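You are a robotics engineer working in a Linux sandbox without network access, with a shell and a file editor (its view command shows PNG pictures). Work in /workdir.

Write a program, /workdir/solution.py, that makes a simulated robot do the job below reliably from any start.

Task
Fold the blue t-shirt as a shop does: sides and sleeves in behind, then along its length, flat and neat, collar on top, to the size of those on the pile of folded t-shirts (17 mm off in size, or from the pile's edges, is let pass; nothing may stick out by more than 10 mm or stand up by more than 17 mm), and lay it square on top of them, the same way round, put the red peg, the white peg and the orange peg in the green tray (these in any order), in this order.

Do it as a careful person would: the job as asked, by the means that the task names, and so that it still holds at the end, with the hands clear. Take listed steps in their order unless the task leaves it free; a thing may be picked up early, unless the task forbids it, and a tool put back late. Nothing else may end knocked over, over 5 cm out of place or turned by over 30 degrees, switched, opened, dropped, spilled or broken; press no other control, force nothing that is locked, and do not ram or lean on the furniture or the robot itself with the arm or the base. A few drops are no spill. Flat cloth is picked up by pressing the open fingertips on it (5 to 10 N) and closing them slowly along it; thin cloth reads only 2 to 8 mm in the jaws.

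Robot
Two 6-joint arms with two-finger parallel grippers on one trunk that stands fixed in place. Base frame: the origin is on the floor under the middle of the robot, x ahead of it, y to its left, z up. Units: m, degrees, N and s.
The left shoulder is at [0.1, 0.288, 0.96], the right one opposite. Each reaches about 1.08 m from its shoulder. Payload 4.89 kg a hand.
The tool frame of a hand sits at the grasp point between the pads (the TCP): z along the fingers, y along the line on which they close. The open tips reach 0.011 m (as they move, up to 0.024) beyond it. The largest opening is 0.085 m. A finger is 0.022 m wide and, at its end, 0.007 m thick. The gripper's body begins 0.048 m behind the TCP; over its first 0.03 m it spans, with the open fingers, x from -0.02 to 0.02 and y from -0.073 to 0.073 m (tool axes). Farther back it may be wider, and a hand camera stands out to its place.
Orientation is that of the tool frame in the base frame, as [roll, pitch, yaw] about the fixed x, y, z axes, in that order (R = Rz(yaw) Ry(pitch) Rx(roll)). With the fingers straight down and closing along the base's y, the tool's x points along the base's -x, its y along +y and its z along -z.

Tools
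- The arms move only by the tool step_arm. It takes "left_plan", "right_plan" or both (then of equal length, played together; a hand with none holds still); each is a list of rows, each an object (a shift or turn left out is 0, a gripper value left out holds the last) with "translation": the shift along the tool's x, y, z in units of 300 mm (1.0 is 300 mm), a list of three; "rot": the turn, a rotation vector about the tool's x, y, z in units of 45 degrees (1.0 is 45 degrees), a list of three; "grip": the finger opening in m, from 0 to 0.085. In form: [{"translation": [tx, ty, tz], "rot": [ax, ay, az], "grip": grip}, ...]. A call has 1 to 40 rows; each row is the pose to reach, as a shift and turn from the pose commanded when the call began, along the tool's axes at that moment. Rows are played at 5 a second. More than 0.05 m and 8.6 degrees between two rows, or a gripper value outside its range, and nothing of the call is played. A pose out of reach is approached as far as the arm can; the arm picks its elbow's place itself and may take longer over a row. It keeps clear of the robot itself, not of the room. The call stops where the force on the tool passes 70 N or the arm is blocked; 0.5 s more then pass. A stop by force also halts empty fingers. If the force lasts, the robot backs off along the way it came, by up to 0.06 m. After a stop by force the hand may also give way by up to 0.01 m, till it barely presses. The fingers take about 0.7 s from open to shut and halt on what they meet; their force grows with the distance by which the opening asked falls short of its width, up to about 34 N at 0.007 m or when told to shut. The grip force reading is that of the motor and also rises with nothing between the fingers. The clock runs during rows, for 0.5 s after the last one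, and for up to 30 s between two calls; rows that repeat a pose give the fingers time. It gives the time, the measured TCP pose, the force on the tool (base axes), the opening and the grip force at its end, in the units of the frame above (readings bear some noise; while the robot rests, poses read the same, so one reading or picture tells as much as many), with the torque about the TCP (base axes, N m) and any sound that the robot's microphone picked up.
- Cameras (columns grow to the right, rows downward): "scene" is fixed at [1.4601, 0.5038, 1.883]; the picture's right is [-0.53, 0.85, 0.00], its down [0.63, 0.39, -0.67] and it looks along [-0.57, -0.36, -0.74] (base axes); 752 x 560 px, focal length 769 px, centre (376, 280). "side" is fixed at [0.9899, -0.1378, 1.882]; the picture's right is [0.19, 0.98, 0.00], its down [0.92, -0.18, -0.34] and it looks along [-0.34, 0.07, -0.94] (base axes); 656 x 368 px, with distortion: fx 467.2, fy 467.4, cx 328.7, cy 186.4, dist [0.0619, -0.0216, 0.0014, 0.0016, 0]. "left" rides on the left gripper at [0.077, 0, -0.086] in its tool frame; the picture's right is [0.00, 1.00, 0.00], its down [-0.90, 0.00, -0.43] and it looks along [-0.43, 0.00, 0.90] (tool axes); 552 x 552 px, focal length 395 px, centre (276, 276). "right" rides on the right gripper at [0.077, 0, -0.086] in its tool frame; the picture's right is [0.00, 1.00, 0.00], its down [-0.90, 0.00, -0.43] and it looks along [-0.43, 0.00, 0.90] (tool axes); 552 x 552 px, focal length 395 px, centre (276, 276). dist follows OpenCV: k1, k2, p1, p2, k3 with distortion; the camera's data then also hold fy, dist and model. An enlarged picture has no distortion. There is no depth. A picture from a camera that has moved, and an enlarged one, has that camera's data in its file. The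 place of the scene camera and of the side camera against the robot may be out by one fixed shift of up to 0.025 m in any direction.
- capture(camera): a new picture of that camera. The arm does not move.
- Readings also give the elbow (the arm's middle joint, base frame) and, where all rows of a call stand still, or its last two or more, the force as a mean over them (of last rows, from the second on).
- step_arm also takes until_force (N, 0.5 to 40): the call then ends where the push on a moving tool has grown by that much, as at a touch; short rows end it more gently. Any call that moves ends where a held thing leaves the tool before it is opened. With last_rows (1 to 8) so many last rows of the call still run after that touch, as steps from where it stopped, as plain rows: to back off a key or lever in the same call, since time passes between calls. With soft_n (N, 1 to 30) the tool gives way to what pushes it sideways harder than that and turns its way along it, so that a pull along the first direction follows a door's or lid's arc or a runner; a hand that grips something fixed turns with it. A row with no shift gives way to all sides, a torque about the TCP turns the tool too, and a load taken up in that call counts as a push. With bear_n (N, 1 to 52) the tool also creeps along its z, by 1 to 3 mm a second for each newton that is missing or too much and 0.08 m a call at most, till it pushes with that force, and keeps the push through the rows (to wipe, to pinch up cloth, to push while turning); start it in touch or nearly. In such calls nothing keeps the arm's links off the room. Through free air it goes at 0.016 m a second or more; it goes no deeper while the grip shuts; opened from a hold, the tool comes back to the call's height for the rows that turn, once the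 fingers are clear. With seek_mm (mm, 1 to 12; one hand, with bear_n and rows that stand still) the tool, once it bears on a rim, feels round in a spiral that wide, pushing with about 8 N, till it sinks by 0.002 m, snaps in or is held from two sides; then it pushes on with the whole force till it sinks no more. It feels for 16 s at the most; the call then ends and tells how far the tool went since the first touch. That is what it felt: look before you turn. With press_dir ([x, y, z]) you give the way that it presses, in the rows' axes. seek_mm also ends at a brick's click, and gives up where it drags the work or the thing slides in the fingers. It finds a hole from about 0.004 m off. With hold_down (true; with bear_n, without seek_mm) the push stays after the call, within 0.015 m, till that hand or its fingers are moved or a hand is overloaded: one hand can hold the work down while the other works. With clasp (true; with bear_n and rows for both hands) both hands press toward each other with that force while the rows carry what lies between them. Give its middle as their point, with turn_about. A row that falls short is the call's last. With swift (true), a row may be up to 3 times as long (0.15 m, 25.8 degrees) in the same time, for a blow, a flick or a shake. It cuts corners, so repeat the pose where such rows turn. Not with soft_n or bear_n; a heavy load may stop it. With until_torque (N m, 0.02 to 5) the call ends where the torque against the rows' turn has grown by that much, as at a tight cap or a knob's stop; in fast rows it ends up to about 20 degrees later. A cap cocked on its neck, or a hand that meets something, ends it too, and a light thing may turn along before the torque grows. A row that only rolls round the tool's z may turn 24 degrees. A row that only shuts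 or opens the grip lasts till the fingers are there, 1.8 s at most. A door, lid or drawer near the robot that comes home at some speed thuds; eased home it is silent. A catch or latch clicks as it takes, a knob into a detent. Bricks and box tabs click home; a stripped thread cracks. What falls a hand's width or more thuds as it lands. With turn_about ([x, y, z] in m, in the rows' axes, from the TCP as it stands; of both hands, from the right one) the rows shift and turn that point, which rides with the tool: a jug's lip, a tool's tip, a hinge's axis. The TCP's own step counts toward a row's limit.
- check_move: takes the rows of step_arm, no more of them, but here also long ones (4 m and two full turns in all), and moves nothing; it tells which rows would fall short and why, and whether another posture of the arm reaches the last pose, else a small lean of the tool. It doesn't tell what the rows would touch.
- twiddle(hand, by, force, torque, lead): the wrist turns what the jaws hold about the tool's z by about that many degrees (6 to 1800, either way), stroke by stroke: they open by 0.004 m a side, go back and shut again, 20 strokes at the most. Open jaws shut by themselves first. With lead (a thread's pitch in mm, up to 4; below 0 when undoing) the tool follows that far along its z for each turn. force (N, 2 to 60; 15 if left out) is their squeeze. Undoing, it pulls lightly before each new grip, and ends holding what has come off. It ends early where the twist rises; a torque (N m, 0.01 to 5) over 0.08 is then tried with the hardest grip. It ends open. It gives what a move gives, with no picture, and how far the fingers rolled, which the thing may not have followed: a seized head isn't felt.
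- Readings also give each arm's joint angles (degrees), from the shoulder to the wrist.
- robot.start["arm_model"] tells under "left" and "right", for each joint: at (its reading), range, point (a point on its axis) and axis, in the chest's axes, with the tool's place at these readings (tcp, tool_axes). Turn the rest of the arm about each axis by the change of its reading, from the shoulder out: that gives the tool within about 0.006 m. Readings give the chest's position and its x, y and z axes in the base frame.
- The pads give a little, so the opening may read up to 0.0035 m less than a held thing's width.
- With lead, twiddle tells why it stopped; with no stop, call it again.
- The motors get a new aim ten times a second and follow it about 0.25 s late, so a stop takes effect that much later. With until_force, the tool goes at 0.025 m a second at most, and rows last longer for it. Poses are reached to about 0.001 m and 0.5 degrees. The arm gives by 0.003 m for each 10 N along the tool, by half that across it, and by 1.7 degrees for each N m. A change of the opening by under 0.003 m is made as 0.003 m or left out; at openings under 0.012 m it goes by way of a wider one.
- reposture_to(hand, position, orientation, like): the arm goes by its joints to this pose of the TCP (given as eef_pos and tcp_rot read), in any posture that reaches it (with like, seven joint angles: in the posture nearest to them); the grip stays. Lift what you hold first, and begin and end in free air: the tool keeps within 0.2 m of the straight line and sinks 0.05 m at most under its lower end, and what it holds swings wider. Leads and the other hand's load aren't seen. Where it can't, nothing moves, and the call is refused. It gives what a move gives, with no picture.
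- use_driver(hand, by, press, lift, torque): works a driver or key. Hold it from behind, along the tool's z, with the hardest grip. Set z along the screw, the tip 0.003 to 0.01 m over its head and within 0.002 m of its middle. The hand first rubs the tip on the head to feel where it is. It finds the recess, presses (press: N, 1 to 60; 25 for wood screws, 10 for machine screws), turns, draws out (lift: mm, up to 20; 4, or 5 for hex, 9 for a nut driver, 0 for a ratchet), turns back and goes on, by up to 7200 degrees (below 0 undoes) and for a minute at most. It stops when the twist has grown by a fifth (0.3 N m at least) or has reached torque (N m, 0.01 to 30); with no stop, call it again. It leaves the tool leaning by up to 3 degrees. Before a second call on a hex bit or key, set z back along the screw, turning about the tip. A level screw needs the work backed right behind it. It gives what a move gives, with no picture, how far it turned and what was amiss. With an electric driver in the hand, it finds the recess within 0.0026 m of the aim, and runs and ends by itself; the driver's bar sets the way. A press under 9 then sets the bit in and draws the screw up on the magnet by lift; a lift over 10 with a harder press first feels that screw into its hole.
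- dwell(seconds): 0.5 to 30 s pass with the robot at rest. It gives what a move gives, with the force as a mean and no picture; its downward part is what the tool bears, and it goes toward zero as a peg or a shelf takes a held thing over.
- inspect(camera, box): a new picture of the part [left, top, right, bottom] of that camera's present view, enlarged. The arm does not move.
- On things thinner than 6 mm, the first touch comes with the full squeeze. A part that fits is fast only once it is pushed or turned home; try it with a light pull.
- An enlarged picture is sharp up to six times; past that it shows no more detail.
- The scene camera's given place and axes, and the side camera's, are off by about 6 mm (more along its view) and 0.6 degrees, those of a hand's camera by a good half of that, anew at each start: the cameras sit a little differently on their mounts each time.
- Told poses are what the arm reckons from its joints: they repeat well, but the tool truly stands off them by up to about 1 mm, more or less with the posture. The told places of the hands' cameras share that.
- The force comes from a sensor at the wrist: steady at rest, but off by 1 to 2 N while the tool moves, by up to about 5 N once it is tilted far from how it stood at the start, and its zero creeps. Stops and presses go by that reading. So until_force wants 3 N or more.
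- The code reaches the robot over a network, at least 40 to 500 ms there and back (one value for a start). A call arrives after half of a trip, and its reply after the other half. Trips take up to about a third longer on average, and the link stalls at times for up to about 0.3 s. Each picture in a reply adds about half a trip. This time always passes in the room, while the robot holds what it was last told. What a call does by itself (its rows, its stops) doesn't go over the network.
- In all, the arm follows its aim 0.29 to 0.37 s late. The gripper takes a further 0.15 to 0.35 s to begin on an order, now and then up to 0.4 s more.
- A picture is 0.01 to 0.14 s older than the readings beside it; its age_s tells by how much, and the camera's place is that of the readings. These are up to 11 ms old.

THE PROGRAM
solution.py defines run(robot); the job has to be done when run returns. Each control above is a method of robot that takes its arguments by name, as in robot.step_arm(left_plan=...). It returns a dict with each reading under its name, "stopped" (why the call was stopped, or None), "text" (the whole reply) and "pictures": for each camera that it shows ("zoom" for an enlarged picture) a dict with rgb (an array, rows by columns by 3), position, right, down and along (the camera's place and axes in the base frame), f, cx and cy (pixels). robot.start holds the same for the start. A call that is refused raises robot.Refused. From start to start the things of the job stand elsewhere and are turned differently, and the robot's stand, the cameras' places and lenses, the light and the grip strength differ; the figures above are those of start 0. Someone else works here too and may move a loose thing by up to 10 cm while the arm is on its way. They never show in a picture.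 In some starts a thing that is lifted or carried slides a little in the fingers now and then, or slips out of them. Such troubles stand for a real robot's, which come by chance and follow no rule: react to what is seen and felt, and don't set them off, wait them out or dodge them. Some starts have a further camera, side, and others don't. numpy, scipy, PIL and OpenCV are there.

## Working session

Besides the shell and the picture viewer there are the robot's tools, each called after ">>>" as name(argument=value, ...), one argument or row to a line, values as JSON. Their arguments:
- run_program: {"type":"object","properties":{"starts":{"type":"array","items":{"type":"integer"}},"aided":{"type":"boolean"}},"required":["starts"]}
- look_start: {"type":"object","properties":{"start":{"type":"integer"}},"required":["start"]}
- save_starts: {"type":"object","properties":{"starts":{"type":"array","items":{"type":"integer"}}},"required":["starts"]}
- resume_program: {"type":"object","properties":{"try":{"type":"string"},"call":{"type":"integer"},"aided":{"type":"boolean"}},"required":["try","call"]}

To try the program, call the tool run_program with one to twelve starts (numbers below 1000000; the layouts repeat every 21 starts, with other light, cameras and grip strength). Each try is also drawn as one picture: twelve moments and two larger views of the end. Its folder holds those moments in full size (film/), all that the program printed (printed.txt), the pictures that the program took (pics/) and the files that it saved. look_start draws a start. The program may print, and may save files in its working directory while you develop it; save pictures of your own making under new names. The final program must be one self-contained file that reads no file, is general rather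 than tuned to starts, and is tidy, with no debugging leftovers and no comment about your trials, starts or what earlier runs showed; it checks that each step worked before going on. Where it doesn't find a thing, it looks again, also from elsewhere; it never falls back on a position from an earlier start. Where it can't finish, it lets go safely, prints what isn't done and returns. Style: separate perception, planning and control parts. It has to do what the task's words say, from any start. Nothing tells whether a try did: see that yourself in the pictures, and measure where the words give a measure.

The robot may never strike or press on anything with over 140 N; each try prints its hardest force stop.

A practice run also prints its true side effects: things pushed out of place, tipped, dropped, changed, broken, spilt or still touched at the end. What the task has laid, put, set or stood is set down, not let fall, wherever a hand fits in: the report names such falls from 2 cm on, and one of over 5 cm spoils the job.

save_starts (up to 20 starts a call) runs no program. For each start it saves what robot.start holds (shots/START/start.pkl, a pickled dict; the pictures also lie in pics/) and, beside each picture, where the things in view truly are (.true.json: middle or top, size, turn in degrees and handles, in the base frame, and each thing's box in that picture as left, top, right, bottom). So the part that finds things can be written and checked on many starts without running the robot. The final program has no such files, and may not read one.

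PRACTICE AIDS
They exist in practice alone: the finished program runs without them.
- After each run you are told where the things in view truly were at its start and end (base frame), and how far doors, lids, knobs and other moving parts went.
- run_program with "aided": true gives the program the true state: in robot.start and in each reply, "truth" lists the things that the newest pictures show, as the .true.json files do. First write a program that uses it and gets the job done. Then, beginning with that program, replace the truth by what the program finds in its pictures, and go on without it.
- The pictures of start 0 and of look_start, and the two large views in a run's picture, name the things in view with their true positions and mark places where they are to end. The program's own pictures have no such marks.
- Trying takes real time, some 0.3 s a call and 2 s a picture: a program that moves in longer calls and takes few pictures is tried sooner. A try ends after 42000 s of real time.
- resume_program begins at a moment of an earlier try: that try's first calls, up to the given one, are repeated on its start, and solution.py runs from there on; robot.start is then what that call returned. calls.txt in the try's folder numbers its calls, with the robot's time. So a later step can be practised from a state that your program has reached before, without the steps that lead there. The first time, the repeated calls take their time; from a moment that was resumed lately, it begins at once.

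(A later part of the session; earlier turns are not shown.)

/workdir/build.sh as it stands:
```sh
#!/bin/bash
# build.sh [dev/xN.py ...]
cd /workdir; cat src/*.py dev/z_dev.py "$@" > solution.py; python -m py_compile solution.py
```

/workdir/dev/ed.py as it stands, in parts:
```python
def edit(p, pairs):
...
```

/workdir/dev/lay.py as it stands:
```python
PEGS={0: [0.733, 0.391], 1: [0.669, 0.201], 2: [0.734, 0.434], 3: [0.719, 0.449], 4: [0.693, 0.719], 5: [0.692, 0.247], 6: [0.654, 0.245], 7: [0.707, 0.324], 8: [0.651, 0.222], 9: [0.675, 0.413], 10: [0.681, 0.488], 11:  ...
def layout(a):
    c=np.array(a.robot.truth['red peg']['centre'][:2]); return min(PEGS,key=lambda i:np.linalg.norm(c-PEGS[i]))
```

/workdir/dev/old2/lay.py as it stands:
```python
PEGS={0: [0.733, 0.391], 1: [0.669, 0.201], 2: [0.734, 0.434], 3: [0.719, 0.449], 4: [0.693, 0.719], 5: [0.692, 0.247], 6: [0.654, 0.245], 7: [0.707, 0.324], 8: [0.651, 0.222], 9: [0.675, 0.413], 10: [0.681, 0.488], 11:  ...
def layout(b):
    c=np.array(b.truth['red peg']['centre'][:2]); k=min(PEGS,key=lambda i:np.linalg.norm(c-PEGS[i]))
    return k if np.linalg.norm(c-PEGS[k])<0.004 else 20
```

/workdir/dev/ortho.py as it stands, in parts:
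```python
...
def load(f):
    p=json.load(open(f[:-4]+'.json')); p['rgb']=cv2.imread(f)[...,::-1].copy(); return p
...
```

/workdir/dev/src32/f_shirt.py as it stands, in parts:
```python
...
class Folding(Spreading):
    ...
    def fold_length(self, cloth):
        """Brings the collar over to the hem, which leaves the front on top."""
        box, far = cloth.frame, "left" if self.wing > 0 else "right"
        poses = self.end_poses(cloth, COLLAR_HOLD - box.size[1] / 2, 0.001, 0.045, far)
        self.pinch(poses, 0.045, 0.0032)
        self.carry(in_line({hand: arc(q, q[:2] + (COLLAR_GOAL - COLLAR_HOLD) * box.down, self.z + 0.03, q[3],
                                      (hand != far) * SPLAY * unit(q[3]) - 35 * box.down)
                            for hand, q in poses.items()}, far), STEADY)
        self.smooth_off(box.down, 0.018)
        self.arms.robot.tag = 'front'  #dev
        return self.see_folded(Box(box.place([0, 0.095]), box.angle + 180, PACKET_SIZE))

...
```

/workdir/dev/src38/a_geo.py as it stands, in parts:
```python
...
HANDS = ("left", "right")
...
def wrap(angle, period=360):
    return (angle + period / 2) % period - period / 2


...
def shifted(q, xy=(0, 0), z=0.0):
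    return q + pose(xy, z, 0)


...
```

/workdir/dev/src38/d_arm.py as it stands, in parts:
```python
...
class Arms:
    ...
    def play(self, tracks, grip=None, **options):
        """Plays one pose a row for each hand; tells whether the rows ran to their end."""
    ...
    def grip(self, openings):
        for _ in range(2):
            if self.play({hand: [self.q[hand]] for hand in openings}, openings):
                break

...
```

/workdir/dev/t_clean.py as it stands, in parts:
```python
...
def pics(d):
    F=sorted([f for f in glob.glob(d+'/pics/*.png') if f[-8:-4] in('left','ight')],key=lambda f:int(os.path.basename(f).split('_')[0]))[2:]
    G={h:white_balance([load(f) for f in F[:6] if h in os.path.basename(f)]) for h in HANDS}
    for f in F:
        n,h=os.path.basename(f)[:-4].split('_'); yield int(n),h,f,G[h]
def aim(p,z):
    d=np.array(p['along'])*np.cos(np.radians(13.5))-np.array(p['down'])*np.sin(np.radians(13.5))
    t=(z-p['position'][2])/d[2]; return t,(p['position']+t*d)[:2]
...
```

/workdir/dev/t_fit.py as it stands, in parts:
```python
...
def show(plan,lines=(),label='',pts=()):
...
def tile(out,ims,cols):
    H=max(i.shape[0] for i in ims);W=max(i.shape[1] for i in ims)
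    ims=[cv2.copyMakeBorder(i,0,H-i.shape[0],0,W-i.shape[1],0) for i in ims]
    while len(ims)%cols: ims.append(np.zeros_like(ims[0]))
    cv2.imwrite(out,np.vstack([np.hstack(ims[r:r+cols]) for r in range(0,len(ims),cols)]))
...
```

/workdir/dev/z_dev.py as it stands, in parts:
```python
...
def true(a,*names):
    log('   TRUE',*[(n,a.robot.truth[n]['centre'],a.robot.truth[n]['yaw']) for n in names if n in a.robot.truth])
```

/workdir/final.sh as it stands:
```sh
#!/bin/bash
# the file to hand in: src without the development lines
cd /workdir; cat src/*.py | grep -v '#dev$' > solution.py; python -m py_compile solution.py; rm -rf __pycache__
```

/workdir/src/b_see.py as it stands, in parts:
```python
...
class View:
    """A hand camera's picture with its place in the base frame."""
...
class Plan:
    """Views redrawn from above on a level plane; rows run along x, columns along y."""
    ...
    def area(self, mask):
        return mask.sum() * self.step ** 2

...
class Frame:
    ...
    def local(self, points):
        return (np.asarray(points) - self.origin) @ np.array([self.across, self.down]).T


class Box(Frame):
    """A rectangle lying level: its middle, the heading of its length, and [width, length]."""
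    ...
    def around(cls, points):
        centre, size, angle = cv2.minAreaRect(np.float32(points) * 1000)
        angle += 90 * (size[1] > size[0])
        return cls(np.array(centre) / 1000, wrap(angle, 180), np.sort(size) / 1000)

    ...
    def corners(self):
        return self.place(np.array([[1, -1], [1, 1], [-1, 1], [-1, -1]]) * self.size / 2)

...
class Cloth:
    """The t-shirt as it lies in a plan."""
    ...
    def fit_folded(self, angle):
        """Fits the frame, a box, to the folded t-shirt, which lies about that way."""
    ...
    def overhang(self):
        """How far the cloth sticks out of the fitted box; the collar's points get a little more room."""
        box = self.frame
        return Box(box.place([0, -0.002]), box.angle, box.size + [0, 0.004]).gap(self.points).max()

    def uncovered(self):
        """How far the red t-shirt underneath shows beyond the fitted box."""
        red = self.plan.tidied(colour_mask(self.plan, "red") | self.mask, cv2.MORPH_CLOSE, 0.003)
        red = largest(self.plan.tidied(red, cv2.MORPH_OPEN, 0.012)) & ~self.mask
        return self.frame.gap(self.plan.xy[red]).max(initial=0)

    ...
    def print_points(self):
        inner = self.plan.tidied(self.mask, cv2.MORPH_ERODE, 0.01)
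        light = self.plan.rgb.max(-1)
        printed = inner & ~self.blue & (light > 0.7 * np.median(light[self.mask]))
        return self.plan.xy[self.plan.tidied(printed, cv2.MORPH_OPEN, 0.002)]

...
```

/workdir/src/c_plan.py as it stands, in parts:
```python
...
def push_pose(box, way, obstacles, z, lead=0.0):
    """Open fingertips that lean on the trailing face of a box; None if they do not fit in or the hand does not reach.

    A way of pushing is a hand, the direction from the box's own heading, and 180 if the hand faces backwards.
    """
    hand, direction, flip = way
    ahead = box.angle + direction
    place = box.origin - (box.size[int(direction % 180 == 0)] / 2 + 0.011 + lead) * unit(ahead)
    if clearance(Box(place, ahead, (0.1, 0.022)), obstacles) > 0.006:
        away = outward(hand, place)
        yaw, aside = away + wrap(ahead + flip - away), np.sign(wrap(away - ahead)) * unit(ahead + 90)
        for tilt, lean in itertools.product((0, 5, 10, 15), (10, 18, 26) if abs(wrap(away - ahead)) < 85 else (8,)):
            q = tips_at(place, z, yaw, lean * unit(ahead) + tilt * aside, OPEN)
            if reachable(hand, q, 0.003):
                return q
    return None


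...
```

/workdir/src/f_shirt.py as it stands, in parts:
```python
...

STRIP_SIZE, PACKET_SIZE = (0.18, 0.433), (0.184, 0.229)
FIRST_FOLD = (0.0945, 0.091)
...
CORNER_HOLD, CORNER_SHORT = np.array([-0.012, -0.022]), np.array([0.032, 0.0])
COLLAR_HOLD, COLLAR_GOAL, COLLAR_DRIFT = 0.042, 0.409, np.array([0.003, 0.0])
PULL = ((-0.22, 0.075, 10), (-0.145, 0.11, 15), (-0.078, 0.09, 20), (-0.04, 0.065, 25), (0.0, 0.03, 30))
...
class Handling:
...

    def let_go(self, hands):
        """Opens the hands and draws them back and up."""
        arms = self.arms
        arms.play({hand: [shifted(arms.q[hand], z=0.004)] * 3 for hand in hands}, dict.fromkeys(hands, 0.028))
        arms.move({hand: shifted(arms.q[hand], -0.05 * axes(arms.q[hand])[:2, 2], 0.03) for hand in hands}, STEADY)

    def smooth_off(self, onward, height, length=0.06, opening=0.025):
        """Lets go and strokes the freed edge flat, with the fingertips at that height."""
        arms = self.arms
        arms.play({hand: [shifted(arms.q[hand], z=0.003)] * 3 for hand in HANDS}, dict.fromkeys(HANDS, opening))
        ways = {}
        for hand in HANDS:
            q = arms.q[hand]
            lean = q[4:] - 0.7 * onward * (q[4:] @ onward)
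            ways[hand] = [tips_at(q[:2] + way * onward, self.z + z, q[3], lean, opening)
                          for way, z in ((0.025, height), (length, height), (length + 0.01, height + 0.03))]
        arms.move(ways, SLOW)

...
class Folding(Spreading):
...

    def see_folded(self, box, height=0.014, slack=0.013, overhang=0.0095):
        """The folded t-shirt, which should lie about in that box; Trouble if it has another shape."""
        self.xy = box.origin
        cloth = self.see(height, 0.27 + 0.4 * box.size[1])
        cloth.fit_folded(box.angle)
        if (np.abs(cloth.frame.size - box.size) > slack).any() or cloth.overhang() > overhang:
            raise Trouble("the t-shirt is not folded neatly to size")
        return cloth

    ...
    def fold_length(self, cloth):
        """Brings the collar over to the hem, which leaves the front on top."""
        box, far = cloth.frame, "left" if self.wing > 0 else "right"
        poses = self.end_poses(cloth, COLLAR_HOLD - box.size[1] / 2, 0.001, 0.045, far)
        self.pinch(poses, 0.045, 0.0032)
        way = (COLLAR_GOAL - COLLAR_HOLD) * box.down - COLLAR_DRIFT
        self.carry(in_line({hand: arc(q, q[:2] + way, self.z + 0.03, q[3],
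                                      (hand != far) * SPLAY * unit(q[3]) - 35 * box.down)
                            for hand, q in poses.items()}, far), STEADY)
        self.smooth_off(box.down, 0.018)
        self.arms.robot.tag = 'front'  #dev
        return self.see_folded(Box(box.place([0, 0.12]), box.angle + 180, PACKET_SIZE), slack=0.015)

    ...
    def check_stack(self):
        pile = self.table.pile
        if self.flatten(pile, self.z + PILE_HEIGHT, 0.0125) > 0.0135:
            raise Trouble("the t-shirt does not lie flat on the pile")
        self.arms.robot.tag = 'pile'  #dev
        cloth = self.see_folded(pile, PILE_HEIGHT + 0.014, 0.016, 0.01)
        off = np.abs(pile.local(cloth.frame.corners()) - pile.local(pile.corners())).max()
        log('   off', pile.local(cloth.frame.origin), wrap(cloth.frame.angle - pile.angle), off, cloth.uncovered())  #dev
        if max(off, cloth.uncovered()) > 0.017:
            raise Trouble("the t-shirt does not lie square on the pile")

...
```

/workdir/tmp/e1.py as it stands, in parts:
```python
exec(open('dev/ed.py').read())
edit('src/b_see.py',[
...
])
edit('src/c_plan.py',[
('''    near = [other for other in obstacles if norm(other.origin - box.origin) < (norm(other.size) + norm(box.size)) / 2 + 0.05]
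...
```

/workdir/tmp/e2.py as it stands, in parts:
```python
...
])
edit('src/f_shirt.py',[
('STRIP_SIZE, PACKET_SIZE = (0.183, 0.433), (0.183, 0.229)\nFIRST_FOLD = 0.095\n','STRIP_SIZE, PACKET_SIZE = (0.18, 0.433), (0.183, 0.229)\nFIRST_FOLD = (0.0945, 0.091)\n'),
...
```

```bash
cd /workdir; python - <<'E'
exec(open('dev/ed.py').read())
edit('src/c_plan.py',[
('''        for tilt, lean in itertools.product((0, 5, 10, 15), (10, 18, 26) if abs(wrap(away - ahead)) < 85 else (8,)):''',
'''        for tilt, lean in itertools.product((0, 5, 10, 15), (10, 18, 26) if abs(wrap(away - ahead)) < 85 else (8, 3)):''')])
edit('src/f_shirt.py',[
('(0.18, 0.433), (0.184, 0.229)','(0.18, 0.433), (0.187, 0.231)'),
('0.042, 0.409,','0.042, 0.405,'),
('height=0.014, slack=0.013, overhang','height=0.014, slack=0.0165, overhang'),
(', box.angle + 180, PACKET_SIZE), slack=0.015)',', box.angle + 180, PACKET_SIZE))'),
('PILE_HEIGHT + 0.014, 0.016, 0.01)','PILE_HEIGHT + 0.014, 0.0155, 0.01)'),
('''    def let_go(self, hands):
        """Opens the hands and draws them back and up."""
        arms = self.arms
        arms.play({hand: [shifted(arms.q[hand], z=0.004)] * 3 for hand in hands}, dict.fromkeys(hands, 0.028))
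''','''    def release(self, hands, opening, rise):
        arms, openings = self.arms, dict.fromkeys(hands, opening)
        if not arms.play({hand: [shifted(arms.q[hand], z=rise)] * 3 for hand in hands}, openings):
            arms.grip(openings)

    def let_go(self, hands):
        """Opens the hands and draws them back and up."""
        arms = self.arms
        self.release(hands, 0.028, 0.004)
'''),
('''        arms.play({hand: [shifted(arms.q[hand], z=0.003)] * 3 for hand in HANDS}, dict.fromkeys(HANDS, opening))
''','''        self.release(HANDS, opening, 0.003)
'''),
])
E
cat dev/fake3.py; sed -n 300,530p src/b_see.py
```

```text
"""dry run of the whole chain with ideal perception: fake3.py "[layouts]" collar_side"""
exec(open('/workdir/dev/fake.py').read())
import glob,traceback,time
CS=int(sys.argv[2]) if len(sys.argv)>2 else 1
def truth(n): return json.load(open(glob.glob(f'/workdir/runs/01[45]_start{n}')[0]+'/all.json'))
ST={}
def fake_table(T):
    def init(s,arms):
        s.arms,s.z=arms,0.74; tx,ty=T['peg dish']['top'][:2]
        s.pile_home=s.basket_home=None; s.topped=False
        s.top=Box([tx+0.25,ty+0.3875],90,[0.7,1.325]); s.edge=tx-0.1; s.lane=s.edge+0.07
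        yaw=lambda n:T[n].get('yaw',T[n].get('yaw_deg',0))
        s.tray=Box([tx,ty],90,TRAY_SIZE)
        s.pegs={c:Box(T[c+' peg']['centre'],yaw(c+' peg'),PEG_SIZE) for c in PEG_COLOURS}
        s.basket=Box(T['wicker basket']['centre'],wrap(yaw('wicker basket'),180),BASKET_SIZE)
        s.pile=Box(T['folded red t-shirt']['centre'],(yaw('folded red t-shirt')+270)%360,PILE_SIZE)
        print('  pile',s.pile.origin,s.pile.angle,'basket',s.basket.origin,s.basket.angle,'tray',tx,ty); ST.update(k=0,t=s)
    Table.__init__=init
    def locate(s,name,xy,finder,height,distance=0.42,hand=None):
        s.view(hand or s.free_hand(xy),xy,s.z+height,distance)
        return s.pile if 'pile' in name else s.basket if 'basket' in name else s.tray if name=='tray' else s.pegs[name.split()[0]]
    Table.locate=locate
def drawn(xy,poly,z=0.745,half=0.45):
    plan=Plan([],xy,z,half); plan.seen[:]=True; plan.rgb[:]=(160,120,70)
    cv2.fillPoly(plan.rgb,[np.round((np.array(poly)-plan.corner)/plan.step)[:,::-1].astype('i4')],(40,90,200)); return Cloth(plan,True)
def folded_half(w,l): return [(0,0.013),(0.052,0),(w/2,0.016),(w/2,l),(0,l)]
G['relief']=lambda v,b,z:(b.place([[0.05,0.05],[0,0],[0,0.01]]),np.array([0.032,0.02,0.02]))
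def full(half): return [np.array(p) for p in half]+[np.array(p)*[-1,1] for p in half[::-1]]
def see(s,height=0.004,distance=0.58,hand=None):
    xy=s.xy; s.table.view(hand or nearer_hand(xy),xy,s.z+height,distance); t=s.arms.robot.tag; e=s.edge
    if t=='state': ST['k']+=1; t=['basket','d2','down','up'][min(ST['k'],4)-1]
    if t=='basket': return drawn(xy,xy+np.array([[.1,.1],[.1,-.1],[-.1,-.1],[-.1,.1]]))
    if t=='d2':
        best=None
        for side in (1,-1):
            for ang in range(0,360):
                f=Frame((0,0),ang,side); a,b=f.place(Cut.CUFF_TOP*[-1,1]),f.place(Cut.HEM)
                if abs(a[0]-b[0])<0.01 and f.place(Cut.CUFF_TOP)[0]>a[0] and (a[1]-b[1])*CS>0: best=Frame(np.array([e+0.065,xy[1]])-(a+b)/2,ang,side)
        return drawn(xy,best.place([Cut.CUFF_TOP*[-1,1],Cut.SHOULDER*[-1,1],Cut.COLLAR*[-1,1]]+Cut.HALF[:7]+[(0,0.3)]))
    F=lambda x:Frame([e+x,s.sheet_y(CS)+0.21*CS],-90*CS,CS)
    if t in('up','down'):
        c=drawn(xy,F(0.18).place(Cut.HALF+[(-0.14,0.42),(-0.14,0.045),Cut.COLLAR*[-1,1]])); c.shows_print=lambda:t=='up'; c.is_twisted=lambda:False; return c
    if t=='one': return drawn(xy,F(0.125).place(Cut.HALF+[(-0.092,0.42),(-0.092,0.02),Cut.COLLAR*[-1,1]]))
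    if t=='strip': return drawn(xy,F(0.125).place(full(folded_half(0.183,0.43))))
    ang=s.table.pile.angle if s.table.topped else 90*CS if t=='front' else 270
    return drawn(xy,Frame(np.array(xy)-0.114*unit(ang),ang).place(full(folded_half(0.184,0.228))))
Handling.see=see
G['lowest_point']=lambda v:(np.r_[ST['t'].edge+0.14,0.0,0.87],np.array([0.01,0.02]))
G['snap']=lambda *a:None
G['true']=lambda *a:None
_log0=G['log']
def lg(*a):
    if any(k in str(a[0]) for k in('pinch off','stage','push','TROUBLE','NOT')): print(*a)
    _log0(*a)
G['log']=lg
_T=G['Trouble'].__init__
def ti(s,*a):
    print('   at',[f.name for f in traceback.extract_stack()[-6:-1]]); _T(s,*a)
G['Trouble'].__init__=ti
def capture(s,camera):
    s.n+=1; return {'pictures':{camera:s.r.start['pictures'][camera]}}
Spy.capture=capture
_step=Fake.step_arm
def step(s,**kw):
    st=_step(s,**kw)
    for h in HANDS:
        if h+'_plan' in kw and kw[h+'_plan'][-1].get('grip')==0.012: st[h+'_gripper_width']=0.015
    return st
Fake.step_arm=step
_pp=G['parking_spot']
def pp(*a):
    r=_pp(*a); print('   park',r.origin,end=''); return r
G['parking_spot']=pp
for n in eval(sys.argv[1]):
    print('layout',n); T=truth(n); fake_table(T); f=Fake(0); G['layout']=lambda a:n; G['_log']=None; t0=time.time()
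    try: G['run'](f)
    except Exception: traceback.print_exc(limit=-3)
    print('  clock',round(f.state['clock']),'calls',f.n,'cpu',round(time.time()-t0))
    mask = plan.tidied((colour_mask(plan, "red") | is_blue(plan.rgb)) & allowed, cv2.MORPH_CLOSE, 0.004)
    mask = largest(plan.tidied(ndimage.binary_fill_holes(mask), cv2.MORPH_OPEN, 0.012))
    if plan.area(mask) < 0.5 * np.prod(PILE_SIZE):
        return None, 1.0
    box = Box.around(plan.xy[mask])
    miss = norm(box.size - PILE_SIZE) / 0.09
    return (Box(box.origin, angle + wrap(box.angle - angle, 90), PILE_SIZE) if miss < 1 else None), miss


def find_basket(plan, allowed, angles=range(-90, 90, 2)):
    """The basket, which is redder and rougher than the table."""
    redness, _, light = tints(plan.rgb)
    blur = 0.003 / plan.step
    roughness = ndimage.gaussian_filter(np.abs(light - ndimage.gaussian_filter(light, blur)), blur)
    wicker = (np.clip(redness, 0, 0.15) + np.clip(3 * roughness, 0, 0.15)) * allowed
    width, length = BASKET_SIZE
    half = [(0, 0), (width / 2 - 0.015, 0), (width / 2, 0.015), (width / 2, length - 0.015),
            (width / 2 - 0.015, length), (0, length)]
    frame, contrast = match_outline(plan, wicker, mirrored(half), 1, angles, 0.006)
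    return (Box(frame.place([0, length / 2]), frame.angle, BASKET_SIZE) if contrast > 0.07 else None), 1 - contrast


# ---------------------------------------------------------------------------
# Perception: the t-shirt
# ---------------------------------------------------------------------------

class Cut:
    """The outline of one half of the t-shirt as (across, down) from the middle of its top."""
    NECK = np.array([0.0, 0.015])
    COLLAR = np.array([0.055, 0.0])
    SHOULDER = np.array([0.132, 0.045])
    CUFF_TOP = np.array([0.245, 0.115])
    CUFF_LOW = np.array([0.19, 0.195])
    ARMPIT = np.array([0.155, 0.178])
    HEM = np.array([0.155, 0.42])
    HEM_MIDDLE = np.array([0.0, 0.42])
    HALF = [NECK, COLLAR, SHOULDER, CUFF_TOP, CUFF_LOW, ARMPIT, HEM, HEM_MIDDLE]


SPREAD = np.vstack([outline(Cut.HALF), outline(Cut.HALF[:2] + [(0.09, 0.02)], -1),
                    outline([(0.09, Cut.HEM[1]), Cut.HEM_MIDDLE], -1)])
BOTTOM = outline([(Cut.HEM[0], 0.33), Cut.HEM, (-0.12, Cut.HEM[1])])


class Cloth:
    """The t-shirt as it lies in a plan."""

    def __init__(self, plan, allowed):
        self.plan, self.frame, self.model = plan, None, None
        self.blue = plan.tidied(is_blue(plan.rgb) & plan.seen & allowed, cv2.MORPH_OPEN, 0.002)
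        self.mask = ndimage.binary_fill_holes(largest(self.blue))
        self.points = plan.xy[self.mask]
        self.whole = not (ndimage.binary_dilation(self.mask, iterations=3) & ~ndimage.binary_erosion(plan.seen)).any()

    def fit(self, model):
        """Fits the frame to a model of the far side; gives the share of the outline that the cloth follows."""
        fits = [fit_outline(self.plan, self.mask, model, side, angles_near(-90 * side, 69)) for side in (1, -1)]
        self.model, (self.frame, share) = model, max(fits, key=lambda fit: fit[1])
        log('   fit', self.frame.origin, round(self.frame.angle, 1), self.frame.side, round(share, 2))  #dev
        return share

    def fit_folded(self, angle):
        """Fits the frame, a box, to the folded t-shirt, which lies about that way."""
        box = Box.around(self.points)
        box.angle, half = angle + wrap(box.angle - angle, 90), box.size[1] / 2
        for _ in range(2):
            self.frame = frame = box.moved(box.origin)
            downs = np.linspace(0.04 - half, half - 0.02, 7)
            sides = np.array([self.side(sign, downs) for sign in (1, -1)])
            top = np.mean([self.edge([across, 0], [0, -1], 0.02)[1] for across in (0.055, -0.055)])
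            bottom = np.mean([self.edge([across, 0], [0, 1])[1] for across in (0.068, -0.068)])
            slope, half = np.polyfit(downs, sides.mean(0), 1)[0], (bottom - top) / 2
            first, second = np.median(sides, axis=1)
            box = Box(frame.place([(first + second) / 2, top + half]), frame.angle + np.degrees(slope),
                      [first - second, 2 * half])
        self.frame = box
        log('   folded', box.origin, round(box.angle, 1), box.size, 'out', round(self.overhang(), 4), 'sides', sides[0], sides[1])  #dev

    def overhang(self):
        """How far the cloth sticks out of the fitted box; the collar's points get a little more room."""
        box = self.frame
        return Box(box.place([0, -0.002]), box.angle, box.size + [0, 0.004]).gap(self.points).max()

    def uncovered(self):
        """How far the red t-shirt underneath shows beyond the fitted box."""
        red = self.plan.tidied(colour_mask(self.plan, "red") | self.mask, cv2.MORPH_CLOSE, 0.003)
        red = largest(self.plan.tidied(red, cv2.MORPH_OPEN, 0.012)) & ~self.mask
        return self.frame.gap(self.plan.xy[red]).max(initial=0)

    def tip(self, direction):
        """The end of the cloth that reaches farthest that way, and the heading from it into the cloth."""
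        reach = self.points @ direction
        distance = np.linalg.norm(self.points - self.points[np.argmax(reach)], axis=1)
        end = self.points[(reach > reach.max() - 0.004) & (distance < 0.015)].mean(0)
        near = self.points[np.linalg.norm(self.points - end, axis=1) < 0.035]
        return end, heading(near.mean(0) - end)

    def edge(self, through, direction, width=0.012):
        """Where a line leaves the cloth; all in the fitted frame."""
        direction = np.asarray(direction) / norm(direction)
        local = self.frame.local(self.points) - through
        band = local[np.abs(local @ [direction[1], -direction[0]]) < width] @ direction
        if len(band) < 20:
            raise Trouble("the t-shirt does not lie as expected")
        return through + direction * (np.sort(band)[-int(width / self.plan.step)] + self.plan.step / 2)

    def side(self, sign, downs):
        """How far across the cloth's edge lies on that side, at each distance down."""
        return np.array([self.edge([0, down], [sign, 0])[0] for down in downs])

    def hem_corner(self):
        hem = self.edge([0.11, 0.3], [0, 1])[1]
        return np.array([self.side(1, [hem - 0.025])[0], hem])

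    def corner_near(self, point, radius):
        """The sharpest corner of the cloth near a point, the way from it into the cloth, and its angle."""
        rim = self.plan.xy[self.mask & ~ndimage.binary_erosion(self.mask)]
        rim = rim[np.linalg.norm(rim - point, axis=1) < radius]
        if len(rim) == 0:
            return point, 0.0, 360.0
        around = np.linalg.norm(self.points - rim[:, None], axis=-1) < 0.035
        best = np.argmin(around.sum(1))
        share = self.plan.area(around[best]) / (np.pi * 0.035 ** 2)
        return rim[best], heading(self.points[around[best]].mean(0) - rim[best]), 360 * share

    def far_side(self):
        """The places at which to hold the far side: its shoulder and its hem corner; None if no side lies free.

        The frame is fitted to the whole side, or else to its bottom.
        """
        inner = self.plan.xy[self.plan.tidied(self.mask, cv2.MORPH_ERODE, 0.008)]
        for model, least in ((SPREAD, 0.62), (BOTTOM, 0.92)):
            if self.fit(model) > least:
                distances = np.linalg.norm(inner - self.frame.place(Cut.SHOULDER + [-0.004, 0.014]), axis=1)
                shoulder = inner[np.argmin(distances)]
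                corner, inward, angle = self.corner_near(self.frame.place(Cut.HEM), 0.12)
                log('   side', round(distances.min(), 3), round(angle), round(norm(corner - shoulder), 3))  #dev
                if distances.min() < 0.035 and angle < 130 and 0.3 < norm(corner - shoulder) < 0.41:
                    return [shoulder, corner + 0.016 * unit(inward)]
        return None

    def collar_side(self):
        return -1 if self.frame.down[1] > 0 else 1

    def is_open(self):
        """Whether the fitted side lies whole and away from the robot, with its hem corner in place."""
        covered = self.plan.sample(self.mask, [self.frame.place(Cut.HEM - 0.018)])[0] > 0.5
        return (self.model is SPREAD and self.frame.across[0] > 0.8 and covered
                and norm(self.hem_corner() - Cut.HEM) < 0.03)

    def print_points(self):
        inner = self.plan.tidied(self.mask, cv2.MORPH_ERODE, 0.01)
        light = self.plan.rgb.max(-1)
        printed = inner & ~self.blue & (light > 0.7 * np.median(light[self.mask]))
        return self.plan.xy[self.plan.tidied(printed, cv2.MORPH_OPEN, 0.002)]

    def shows_print(self):
        return len(self.print_points()) * self.plan.step ** 2 > 0.0005

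    def is_twisted(self):
        """Whether the print lies so far off the middle that the front must have slid round against the back."""
        if not (self.is_open() and self.shows_print()):
            return False
        across = self.frame.local(self.print_points())[:, 0]
        log('   print', np.mean(np.percentile(across, [1, 99])))  #dev
        return abs(np.mean(np.percentile(across, [1, 99]))) > 0.03


def angles_near(angle, spread=30):
    return np.arange(angle - spread, angle + spread + 1, 3)


def hanging_mask(view):
    """The t-shirt in a view from the side, where shade and light from the table may turn it grey."""
    red, green, blue = channels(cv2.GaussianBlur(view.rgb, (0, 0), 1.2))
    grey = (green < 0.5 * np.percentile(green, 75)) & (blue + 3 > 0.8 * np.maximum(red, green))
    sure = ndimage.binary_opening(is_blue(view.rgb) & view.clear(), iterations=2)
    likely = ndimage.binary_opening((sure | grey) & view.clear(), iterations=3)
    seed = sure & largest(likely & ndimage.binary_dilation(sure, iterations=12))
    return ndimage.binary_fill_holes(ndimage.binary_dilation(seed, iterations=90, mask=likely))


def lowest_point(views):
    """The lowest tip of the hanging t-shirt and the level way from it into the cloth above; None if it is not seen.

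    The lowest plane through both cameras that touches the cloth does so at the same point in both pictures.
    """
    masks = [hanging_mask(view) for view in views]
    if min(mask.sum() for mask in masks) < 500:
        return None
    base = views[1].place - views[0].place
    ahead = np.cross(base, [0, 0, 1])
    up = np.cross(ahead, base)
    sights = []
    for view, mask in zip(views, masks):
        rays = view.rays(view.pixels()[mask])
        sights.append(rays[np.argsort(rays @ up / np.abs(rays @ ahead))[:12]].mean(0))
    depths = np.linalg.lstsq(np.stack([sights[0], -sights[1]], 1), base, rcond=None)[0]
    first, second = (view.place + depth * sight for view, depth, sight in zip(views, depths, sights))
    if norm(first - second) > 0.012 or not 0.12 < depths.min() <= depths.max() < 0.55:
        return None
    tip, span = (first + second) / 2, np.arange(-0.04, 0.041, 0.002)
    offsets = np.stack(np.meshgrid(span, span, [0.02]), -1).reshape(-1, 3)
    offsets = offsets[np.linalg.norm(offsets, axis=1) < 0.045]
    for view, mask in zip(views, masks):
        offsets = offsets[ndimage.map_coordinates(mask, view.project(tip + offsets).T[::-1], order=0)]
    return tip, offsets[:, :2].sum(0) / max(len(offsets), 1)


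def relief(views, box, z):
    """Places inside a box, and how high the cloth lies there above z, by matching its grain in two views."""
    heights, costs = np.arange(-0.005, 0.06, 0.001), []
    for height in heights:
        grains = []
        for view in views:
            plan = Plan([view], box.origin, z + height, 0.15, 0.001)
            light = np.log(plan.rgb.sum(-1, dtype=np.float32) + 10)
            grain = cv2.GaussianBlur(light, (0, 0), 0.8) - cv2.GaussianBlur(light, (0, 0), 4)
            grains.append(grain / np.sqrt(cv2.GaussianBlur(grain ** 2, (0, 0), 5) + 1e-5))
        costs.append(cv2.GaussianBlur((grains[0] - grains[1]) ** 2, (0, 0), 5)[::3, ::3])
    places, surface = plan.xy[::3, ::3], ndimage.median_filter(heights[np.argmin(costs, 0)], 5)
    unbroken = largest((box.gap(places) < -0.012) & (ndimage.morphological_gradient(surface, 3) < 0.0125))
    return places[unbroken], surface[unbroken]
```

```bash
cd /workdir; sed -i "s/^G\['snap'\]=lambda/G['find_slip']=lambda *a:dict.fromkeys((0,90,180,270),0.0)\nG['snap']=lambda/" dev/fake3.py; ./build.sh dev/lay.py; (timeout 500 python dev/fake3.py "list(range(0,20,2))" 1 > tmp/f1.txt 2>&1 &  timeout 500 python dev/fake3.py "list(range(1,20,2))" -1 > tmp/f2.txt 2>&1; wait); grep -vE "^  pile|push" tmp/f1.txt tmp/f2.txt | cut -c1-170 | sed 's/park \[[^]]*\]//g'
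```

```text
tmp/f1.txt:layout 0
tmp/f1.txt:            pinch off left -10 [0.968 0.052] 0
tmp/f1.txt:  clock 549 calls 326 cpu 7
tmp/f1.txt:layout 2
tmp/f1.txt:            pinch off left -10 [0.968 0.052] 0
tmp/f1.txt:  clock 579 calls 344 cpu 5
tmp/f1.txt:layout 4
tmp/f1.txt:  clock 485 calls 279 cpu 5
tmp/f1.txt:layout 6
tmp/f1.txt:  clock 560 calls 325 cpu 15
tmp/f1.txt:layout 8
tmp/f1.txt:  clock 546 calls 319 cpu 8
tmp/f1.txt:layout 10
tmp/f1.txt:  clock 530 calls 314 cpu 5
tmp/f1.txt:layout 12
tmp/f1.txt:  clock 547 calls 319 cpu 4
tmp/f1.txt:layout 14
tmp/f1.txt:  clock 550 calls 319 cpu 4
tmp/f1.txt:layout 16
tmp/f1.txt:            pinch off left -10 [ 0.918 -0.038] 0
tmp/f1.txt:  clock 553 calls 319 cpu 4
tmp/f1.txt:layout 18
tmp/f1.txt:  clock 563 calls 335 cpu 4
tmp/f2.txt:layout 1
tmp/f2.txt:            pinch off right 10 [0.916 0.034] 0
tmp/f2.txt:  clock 536 calls 319 cpu 4
tmp/f2.txt:layout 3
tmp/f2.txt:         pinch off right 70 [0.966 0.074] 0
tmp/f2.txt:   pinch off right -20 [0.967 0.04 ] 0
tmp/f2.txt:  clock 542 calls 326 cpu 5
tmp/f2.txt:layout 5
tmp/f2.txt:            pinch off right 25 [0.916 0.074] 0
tmp/f2.txt:  clock 546 calls 324 cpu 5
tmp/f2.txt:layout 7
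tmp/f2.txt:            pinch off right 70 [0.966 0.074] 0
tmp/f2.txt:  clock 545 calls 326 cpu 5
tmp/f2.txt:layout 9
tmp/f2.txt:            pinch off right 25 [0.916 0.074] 0
tmp/f2.txt:  clock 557 calls 335 cpu 5
tmp/f2.txt:layout 11
tmp/f2.txt:      at ['fold', 'make_packet', 'spread', 'lay_by_side', 'pinch_pose']
tmp/f2.txt:TROUBLE Trouble('a part of the t-shirt lies out of reach') ['spread', 'lay_by_side', 'pinch_pose']
tmp/f2.txt:Trying again, as a part of the t-shirt lies out of reach.
tmp/f2.txt:   pinch off right -25 [0.967 0.05 ] 0
tmp/f2.txt:  clock 428 calls 251 cpu 4
tmp/f2.txt:layout 13
tmp/f2.txt:  clock 548 calls 324 cpu 5
tmp/f2.txt:layout 15
tmp/f2.txt:            pinch off right 25 [0.916 0.074] 0
tmp/f2.txt:  clock 538 calls 319 cpu 4
tmp/f2.txt:layout 17
tmp/f2.txt:            pinch off right 25 [0.916 0.074] 0
tmp/f2.txt:  clock 549 calls 328 cpu 4
tmp/f2.txt:layout 19
tmp/f2.txt:  clock 540 calls 319 cpu 5
```

```bash
cd /workdir; ./final.sh; awk 'length>120{print FILENAME": "FNR}' solution.py; python -m pyflakes solution.py 2>&1 | head; grep -n "log(\|snap(\|\.tag\|#dev" solution.py; ls runs/038_start108/film; cat dev/t_end.py | head -30; python - <<'E'
import cv2,glob,numpy as np
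for d in sorted(glob.glob('/workdir/runs/038*'))[:1]:
    for f in sorted(glob.glob(d+'/film/*'))[-3:]: print(f,cv2.imread(f).shape)
E
```

```text
python3.13: No module named pyflakes
246:    red, green, blue = np.log(channels(rgb) + 2)
668:            light = np.log(plan.rgb.sum(-1, dtype=np.float32) + 10)
00_0s.png
01_37s.png
02_67s.png
03_102s.png
04_149s.png
05_213s.png
06_267s.png
07_370s.png
08_523s.png
09_682s.png
10_757s.png
11_852s.png
exec(open('/workdir/dev/tl.py').read())
def log(*a): pass
import re
ims=[]
for d in sorted(glob.glob(sys.argv[1])):
    L=open(d+'/log.txt').read().split('\n')
    idx=[i for i,l in enumerate(L) if re.match(r'#(\d+) PIC (\w+) the_pile',l) and 'found' in L[i+1]]
    z=[i for i,l in enumerate(L) if 'ZOOM on' in l]
    if not z: continue
    for i in ([k for k in idx if k<z[-1]][-1],idx[-1]):
        n=int(re.match(r'#(\d+)',L[i])[1]); p=load(f'{d}/v{n:03d}_the_pile.png')
        nums=[float(x) for x in re.findall(r'-?\d+\.?\d*',L[i+1])]
        plan=Plan([View(p,np.array(p['gains']))],nums[:2],0.785,0.17,0.0014)
        ims.append(show(plan,[],f'{d[-3:]} {n}',Box(nums[:2],nums[2],PILE_SIZE).corners()))
tile('/workdir/tmp/m.png',ims,8)
/workdir/runs/038_start108/film/09_682s.png (400, 640, 3)
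/workdir/runs/038_start108/film/10_757s.png (400, 640, 3)
/workdir/runs/038_start108/film/11_852s.png (400, 640, 3)
```

View /workdir/runs/038_start113/film.png

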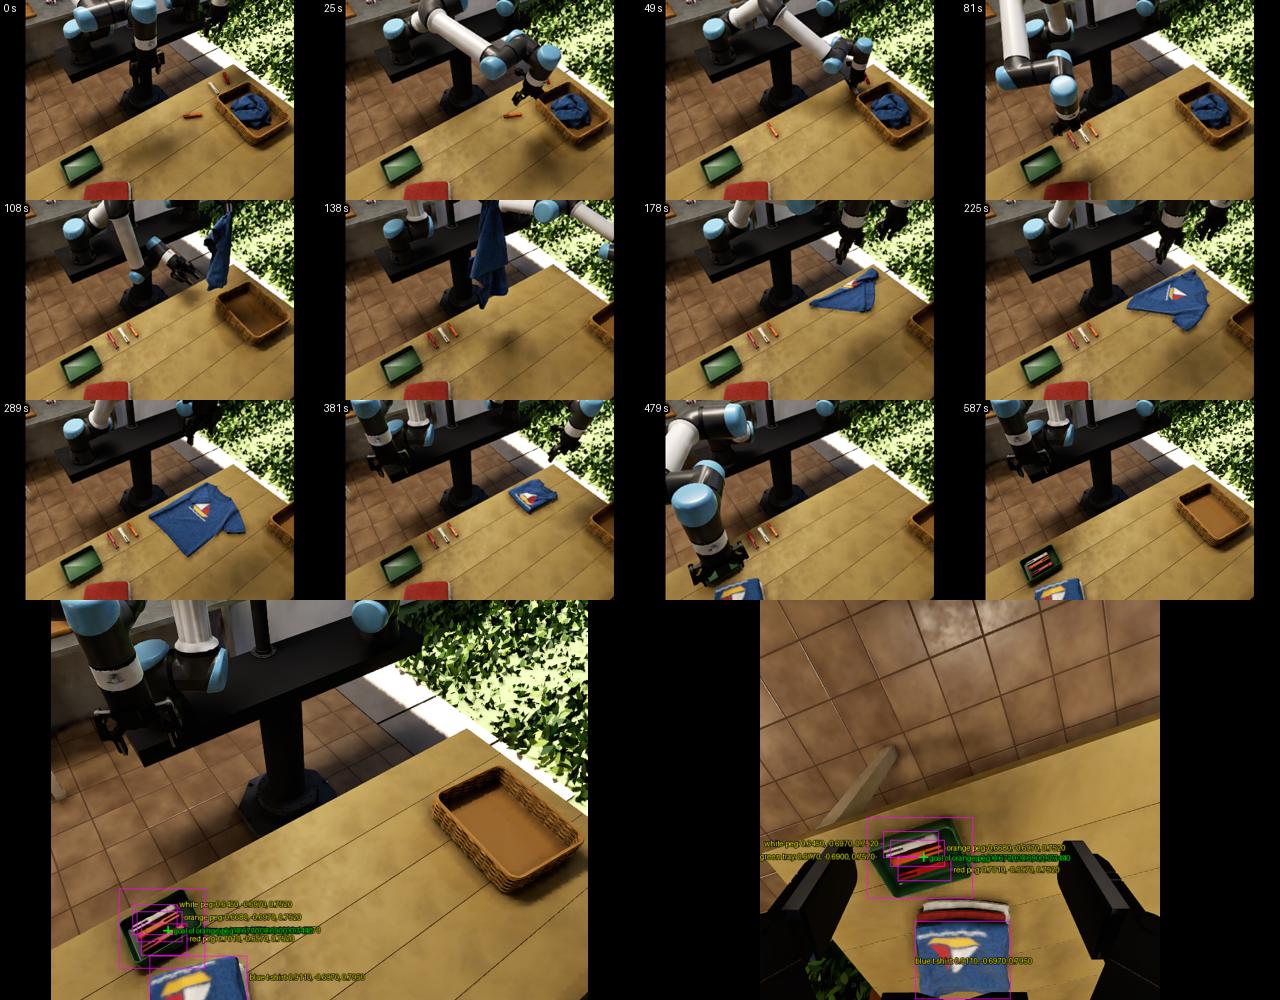

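```bash
cd /workdir; cat > dev/t_final.py <<'E'
"""the stack when checked, and when last seen, in clean runs"""
exec(open('/workdir/dev/t_clean.py').read().split("if __name__")[0])
ims=[]
for d in sorted(glob.glob(sys.argv[1])):
    L=[]
    for n,h,f,g in list(pics(d))[-45:]:
        p=json.load(open(f[:-4]+'.json')); t,xy=aim(p,0.794)
        if abs(t-0.361)>0.006: continue
        plan=Plan([View(load(f),g)],xy,0.796,0.27,0.0015); c=Cloth(plan,plan.seen)
        if plan.area(c.mask)>0.025: L.append((n,c))
    if not L: continue
    for k,(n,c) in enumerate((L[0],L[-1])):
        b=Box.around(c.points); pp=c.print_points()
        ang=270 if k==0 else b.angle+180*(b.local(pp.mean(0))[1]<0) if len(pp) else 180
        c.fit_folded(ang); b=c.frame
        txt=f'{d[-3:]} {n} {b.size[0]:.3f}x{b.size[1]:.3f} o{c.overhang()*1000:.0f} u{c.uncovered()*1000:.0f}'; print(txt,b.origin,round(b.angle%360))
        ims.append(show(Plan(c.plan.views,b.origin,0.796,0.16,0.0011),[],txt,b.corners()))
tile('/workdir/tmp/m.png',ims,6)
E
./build.sh dev/lay.py; python dev/t_final.py 'runs/038*'; ./final.sh
```

```text
108 381 0.181x0.225 o5 u0 [ 0.743 -0.189] 265
108 399 0.181x0.217 o4 u0 [ 0.977 -0.391] 213
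109 660 0.183x0.217 o7 u0 [0.718 0.024] 267
109 683 0.191x0.219 o12 u0 [ 0.958 -0.059] 204
111 313 0.192x0.224 o6 u0 [ 0.734 -0.196] 267
111 340 0.192x0.217 o7 u10 [ 1.022 -0.69 ] 166
112 308 0.191x0.227 o3 u1 [ 0.78  -0.206] 274
112 328 0.191x0.223 o3 u0 [ 0.957 -0.607] 187
113 251 0.173x0.216 o7 u4 [ 0.678 -0.192] 265
113 271 0.172x0.210 o9 u4 [ 0.913 -0.705] 162
114 247 0.184x0.233 o6 u0 [ 0.715 -0.202] 269
114 273 0.182x0.226 o8 u0 [ 0.957 -0.433] 167
115 202 0.178x0.235 o6 u0 [ 0.705 -0.162] 263
115 221 0.177x0.230 o6 u0 [ 0.918 -0.295] 174
116 215 0.193x0.235 o8 u0 [ 0.754 -0.023] 265
116 226 0.193x0.228 o8 u0 [ 0.961 -0.198] 207
117 623 0.181x0.232 o3 u0 [ 0.71  -0.214] 273
117 645 0.180x0.228 o4 u0 [ 0.905 -0.616] 182
118 293 0.192x0.237 o6 u0 [ 0.722 -0.2  ] 269
118 333 0.193x0.234 o5 u2 [ 0.904 -0.768] 188
119 597 0.190x0.240 o5 u0 [ 0.704 -0.201] 271
119 652 0.188x0.239 o6 u0 [ 0.698 -0.2  ] 271
```

View /workdir/tmp/m.png

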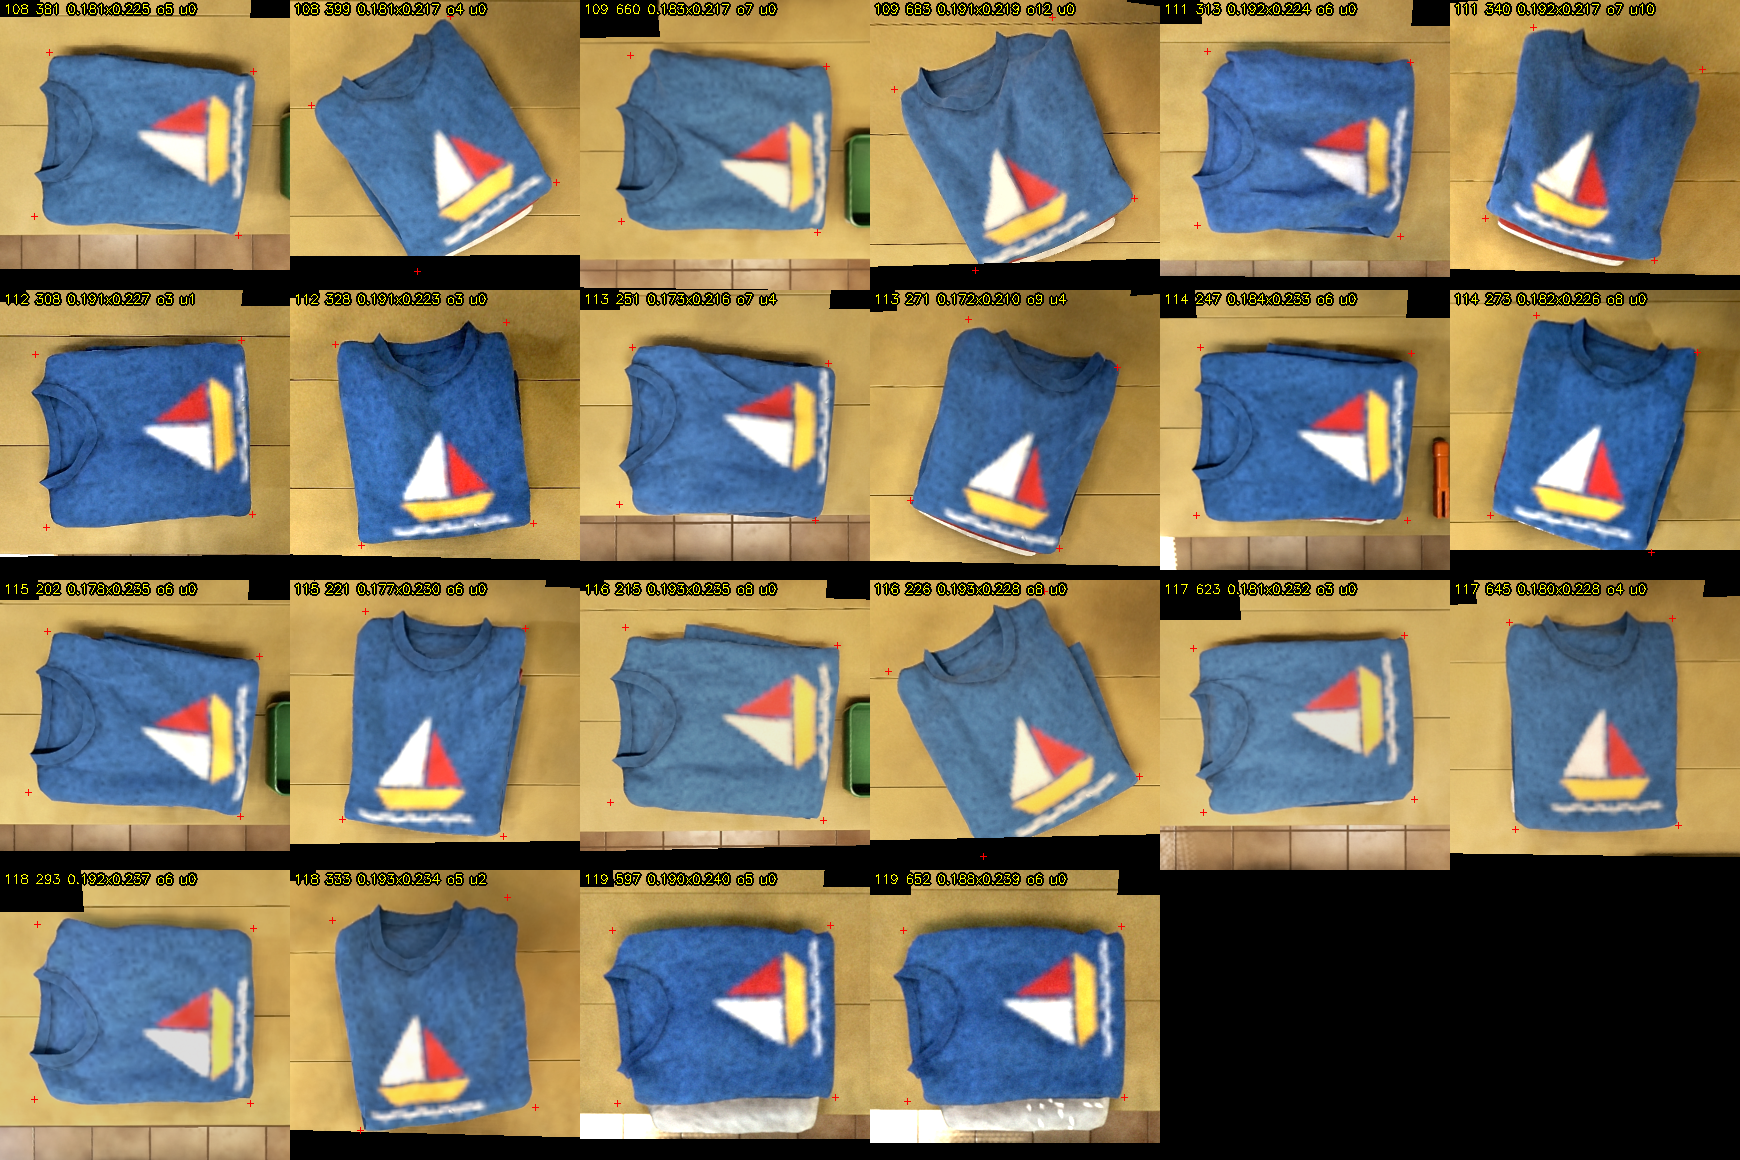

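```bash
cd /workdir; python - <<'E'
import json,glob,collections
C=collections.Counter()
for f in glob.glob('/workdir/shots/*/pics/*.true.json')+glob.glob('/workdir/runs/042*/v*the_pile.json'):
    J=json.load(open(f)); J=J.get('all',J.get('things',J)) if isinstance(J,dict) else J
    for t in J:
        if isinstance(t,dict) and ('folded' in t['name'] or 'pile' in t['name'] or 'goal' in t['name']): C[(t['name'],str(t.get('size')),str(sorted(t)))]+=1
for k,v in C.most_common(20): print(k,v)
E
```

```text
('folded red t-shirt', '[0.189, 0.229, 0.021]', "['centre', 'foot_top_z', 'name', 'size', 'tilt', 'yaw']") 68
('folded white t-shirt', '[0.189, 0.229, 0.021]', "['centre', 'foot_top_z', 'name', 'size', 'tilt', 'yaw']") 68
```

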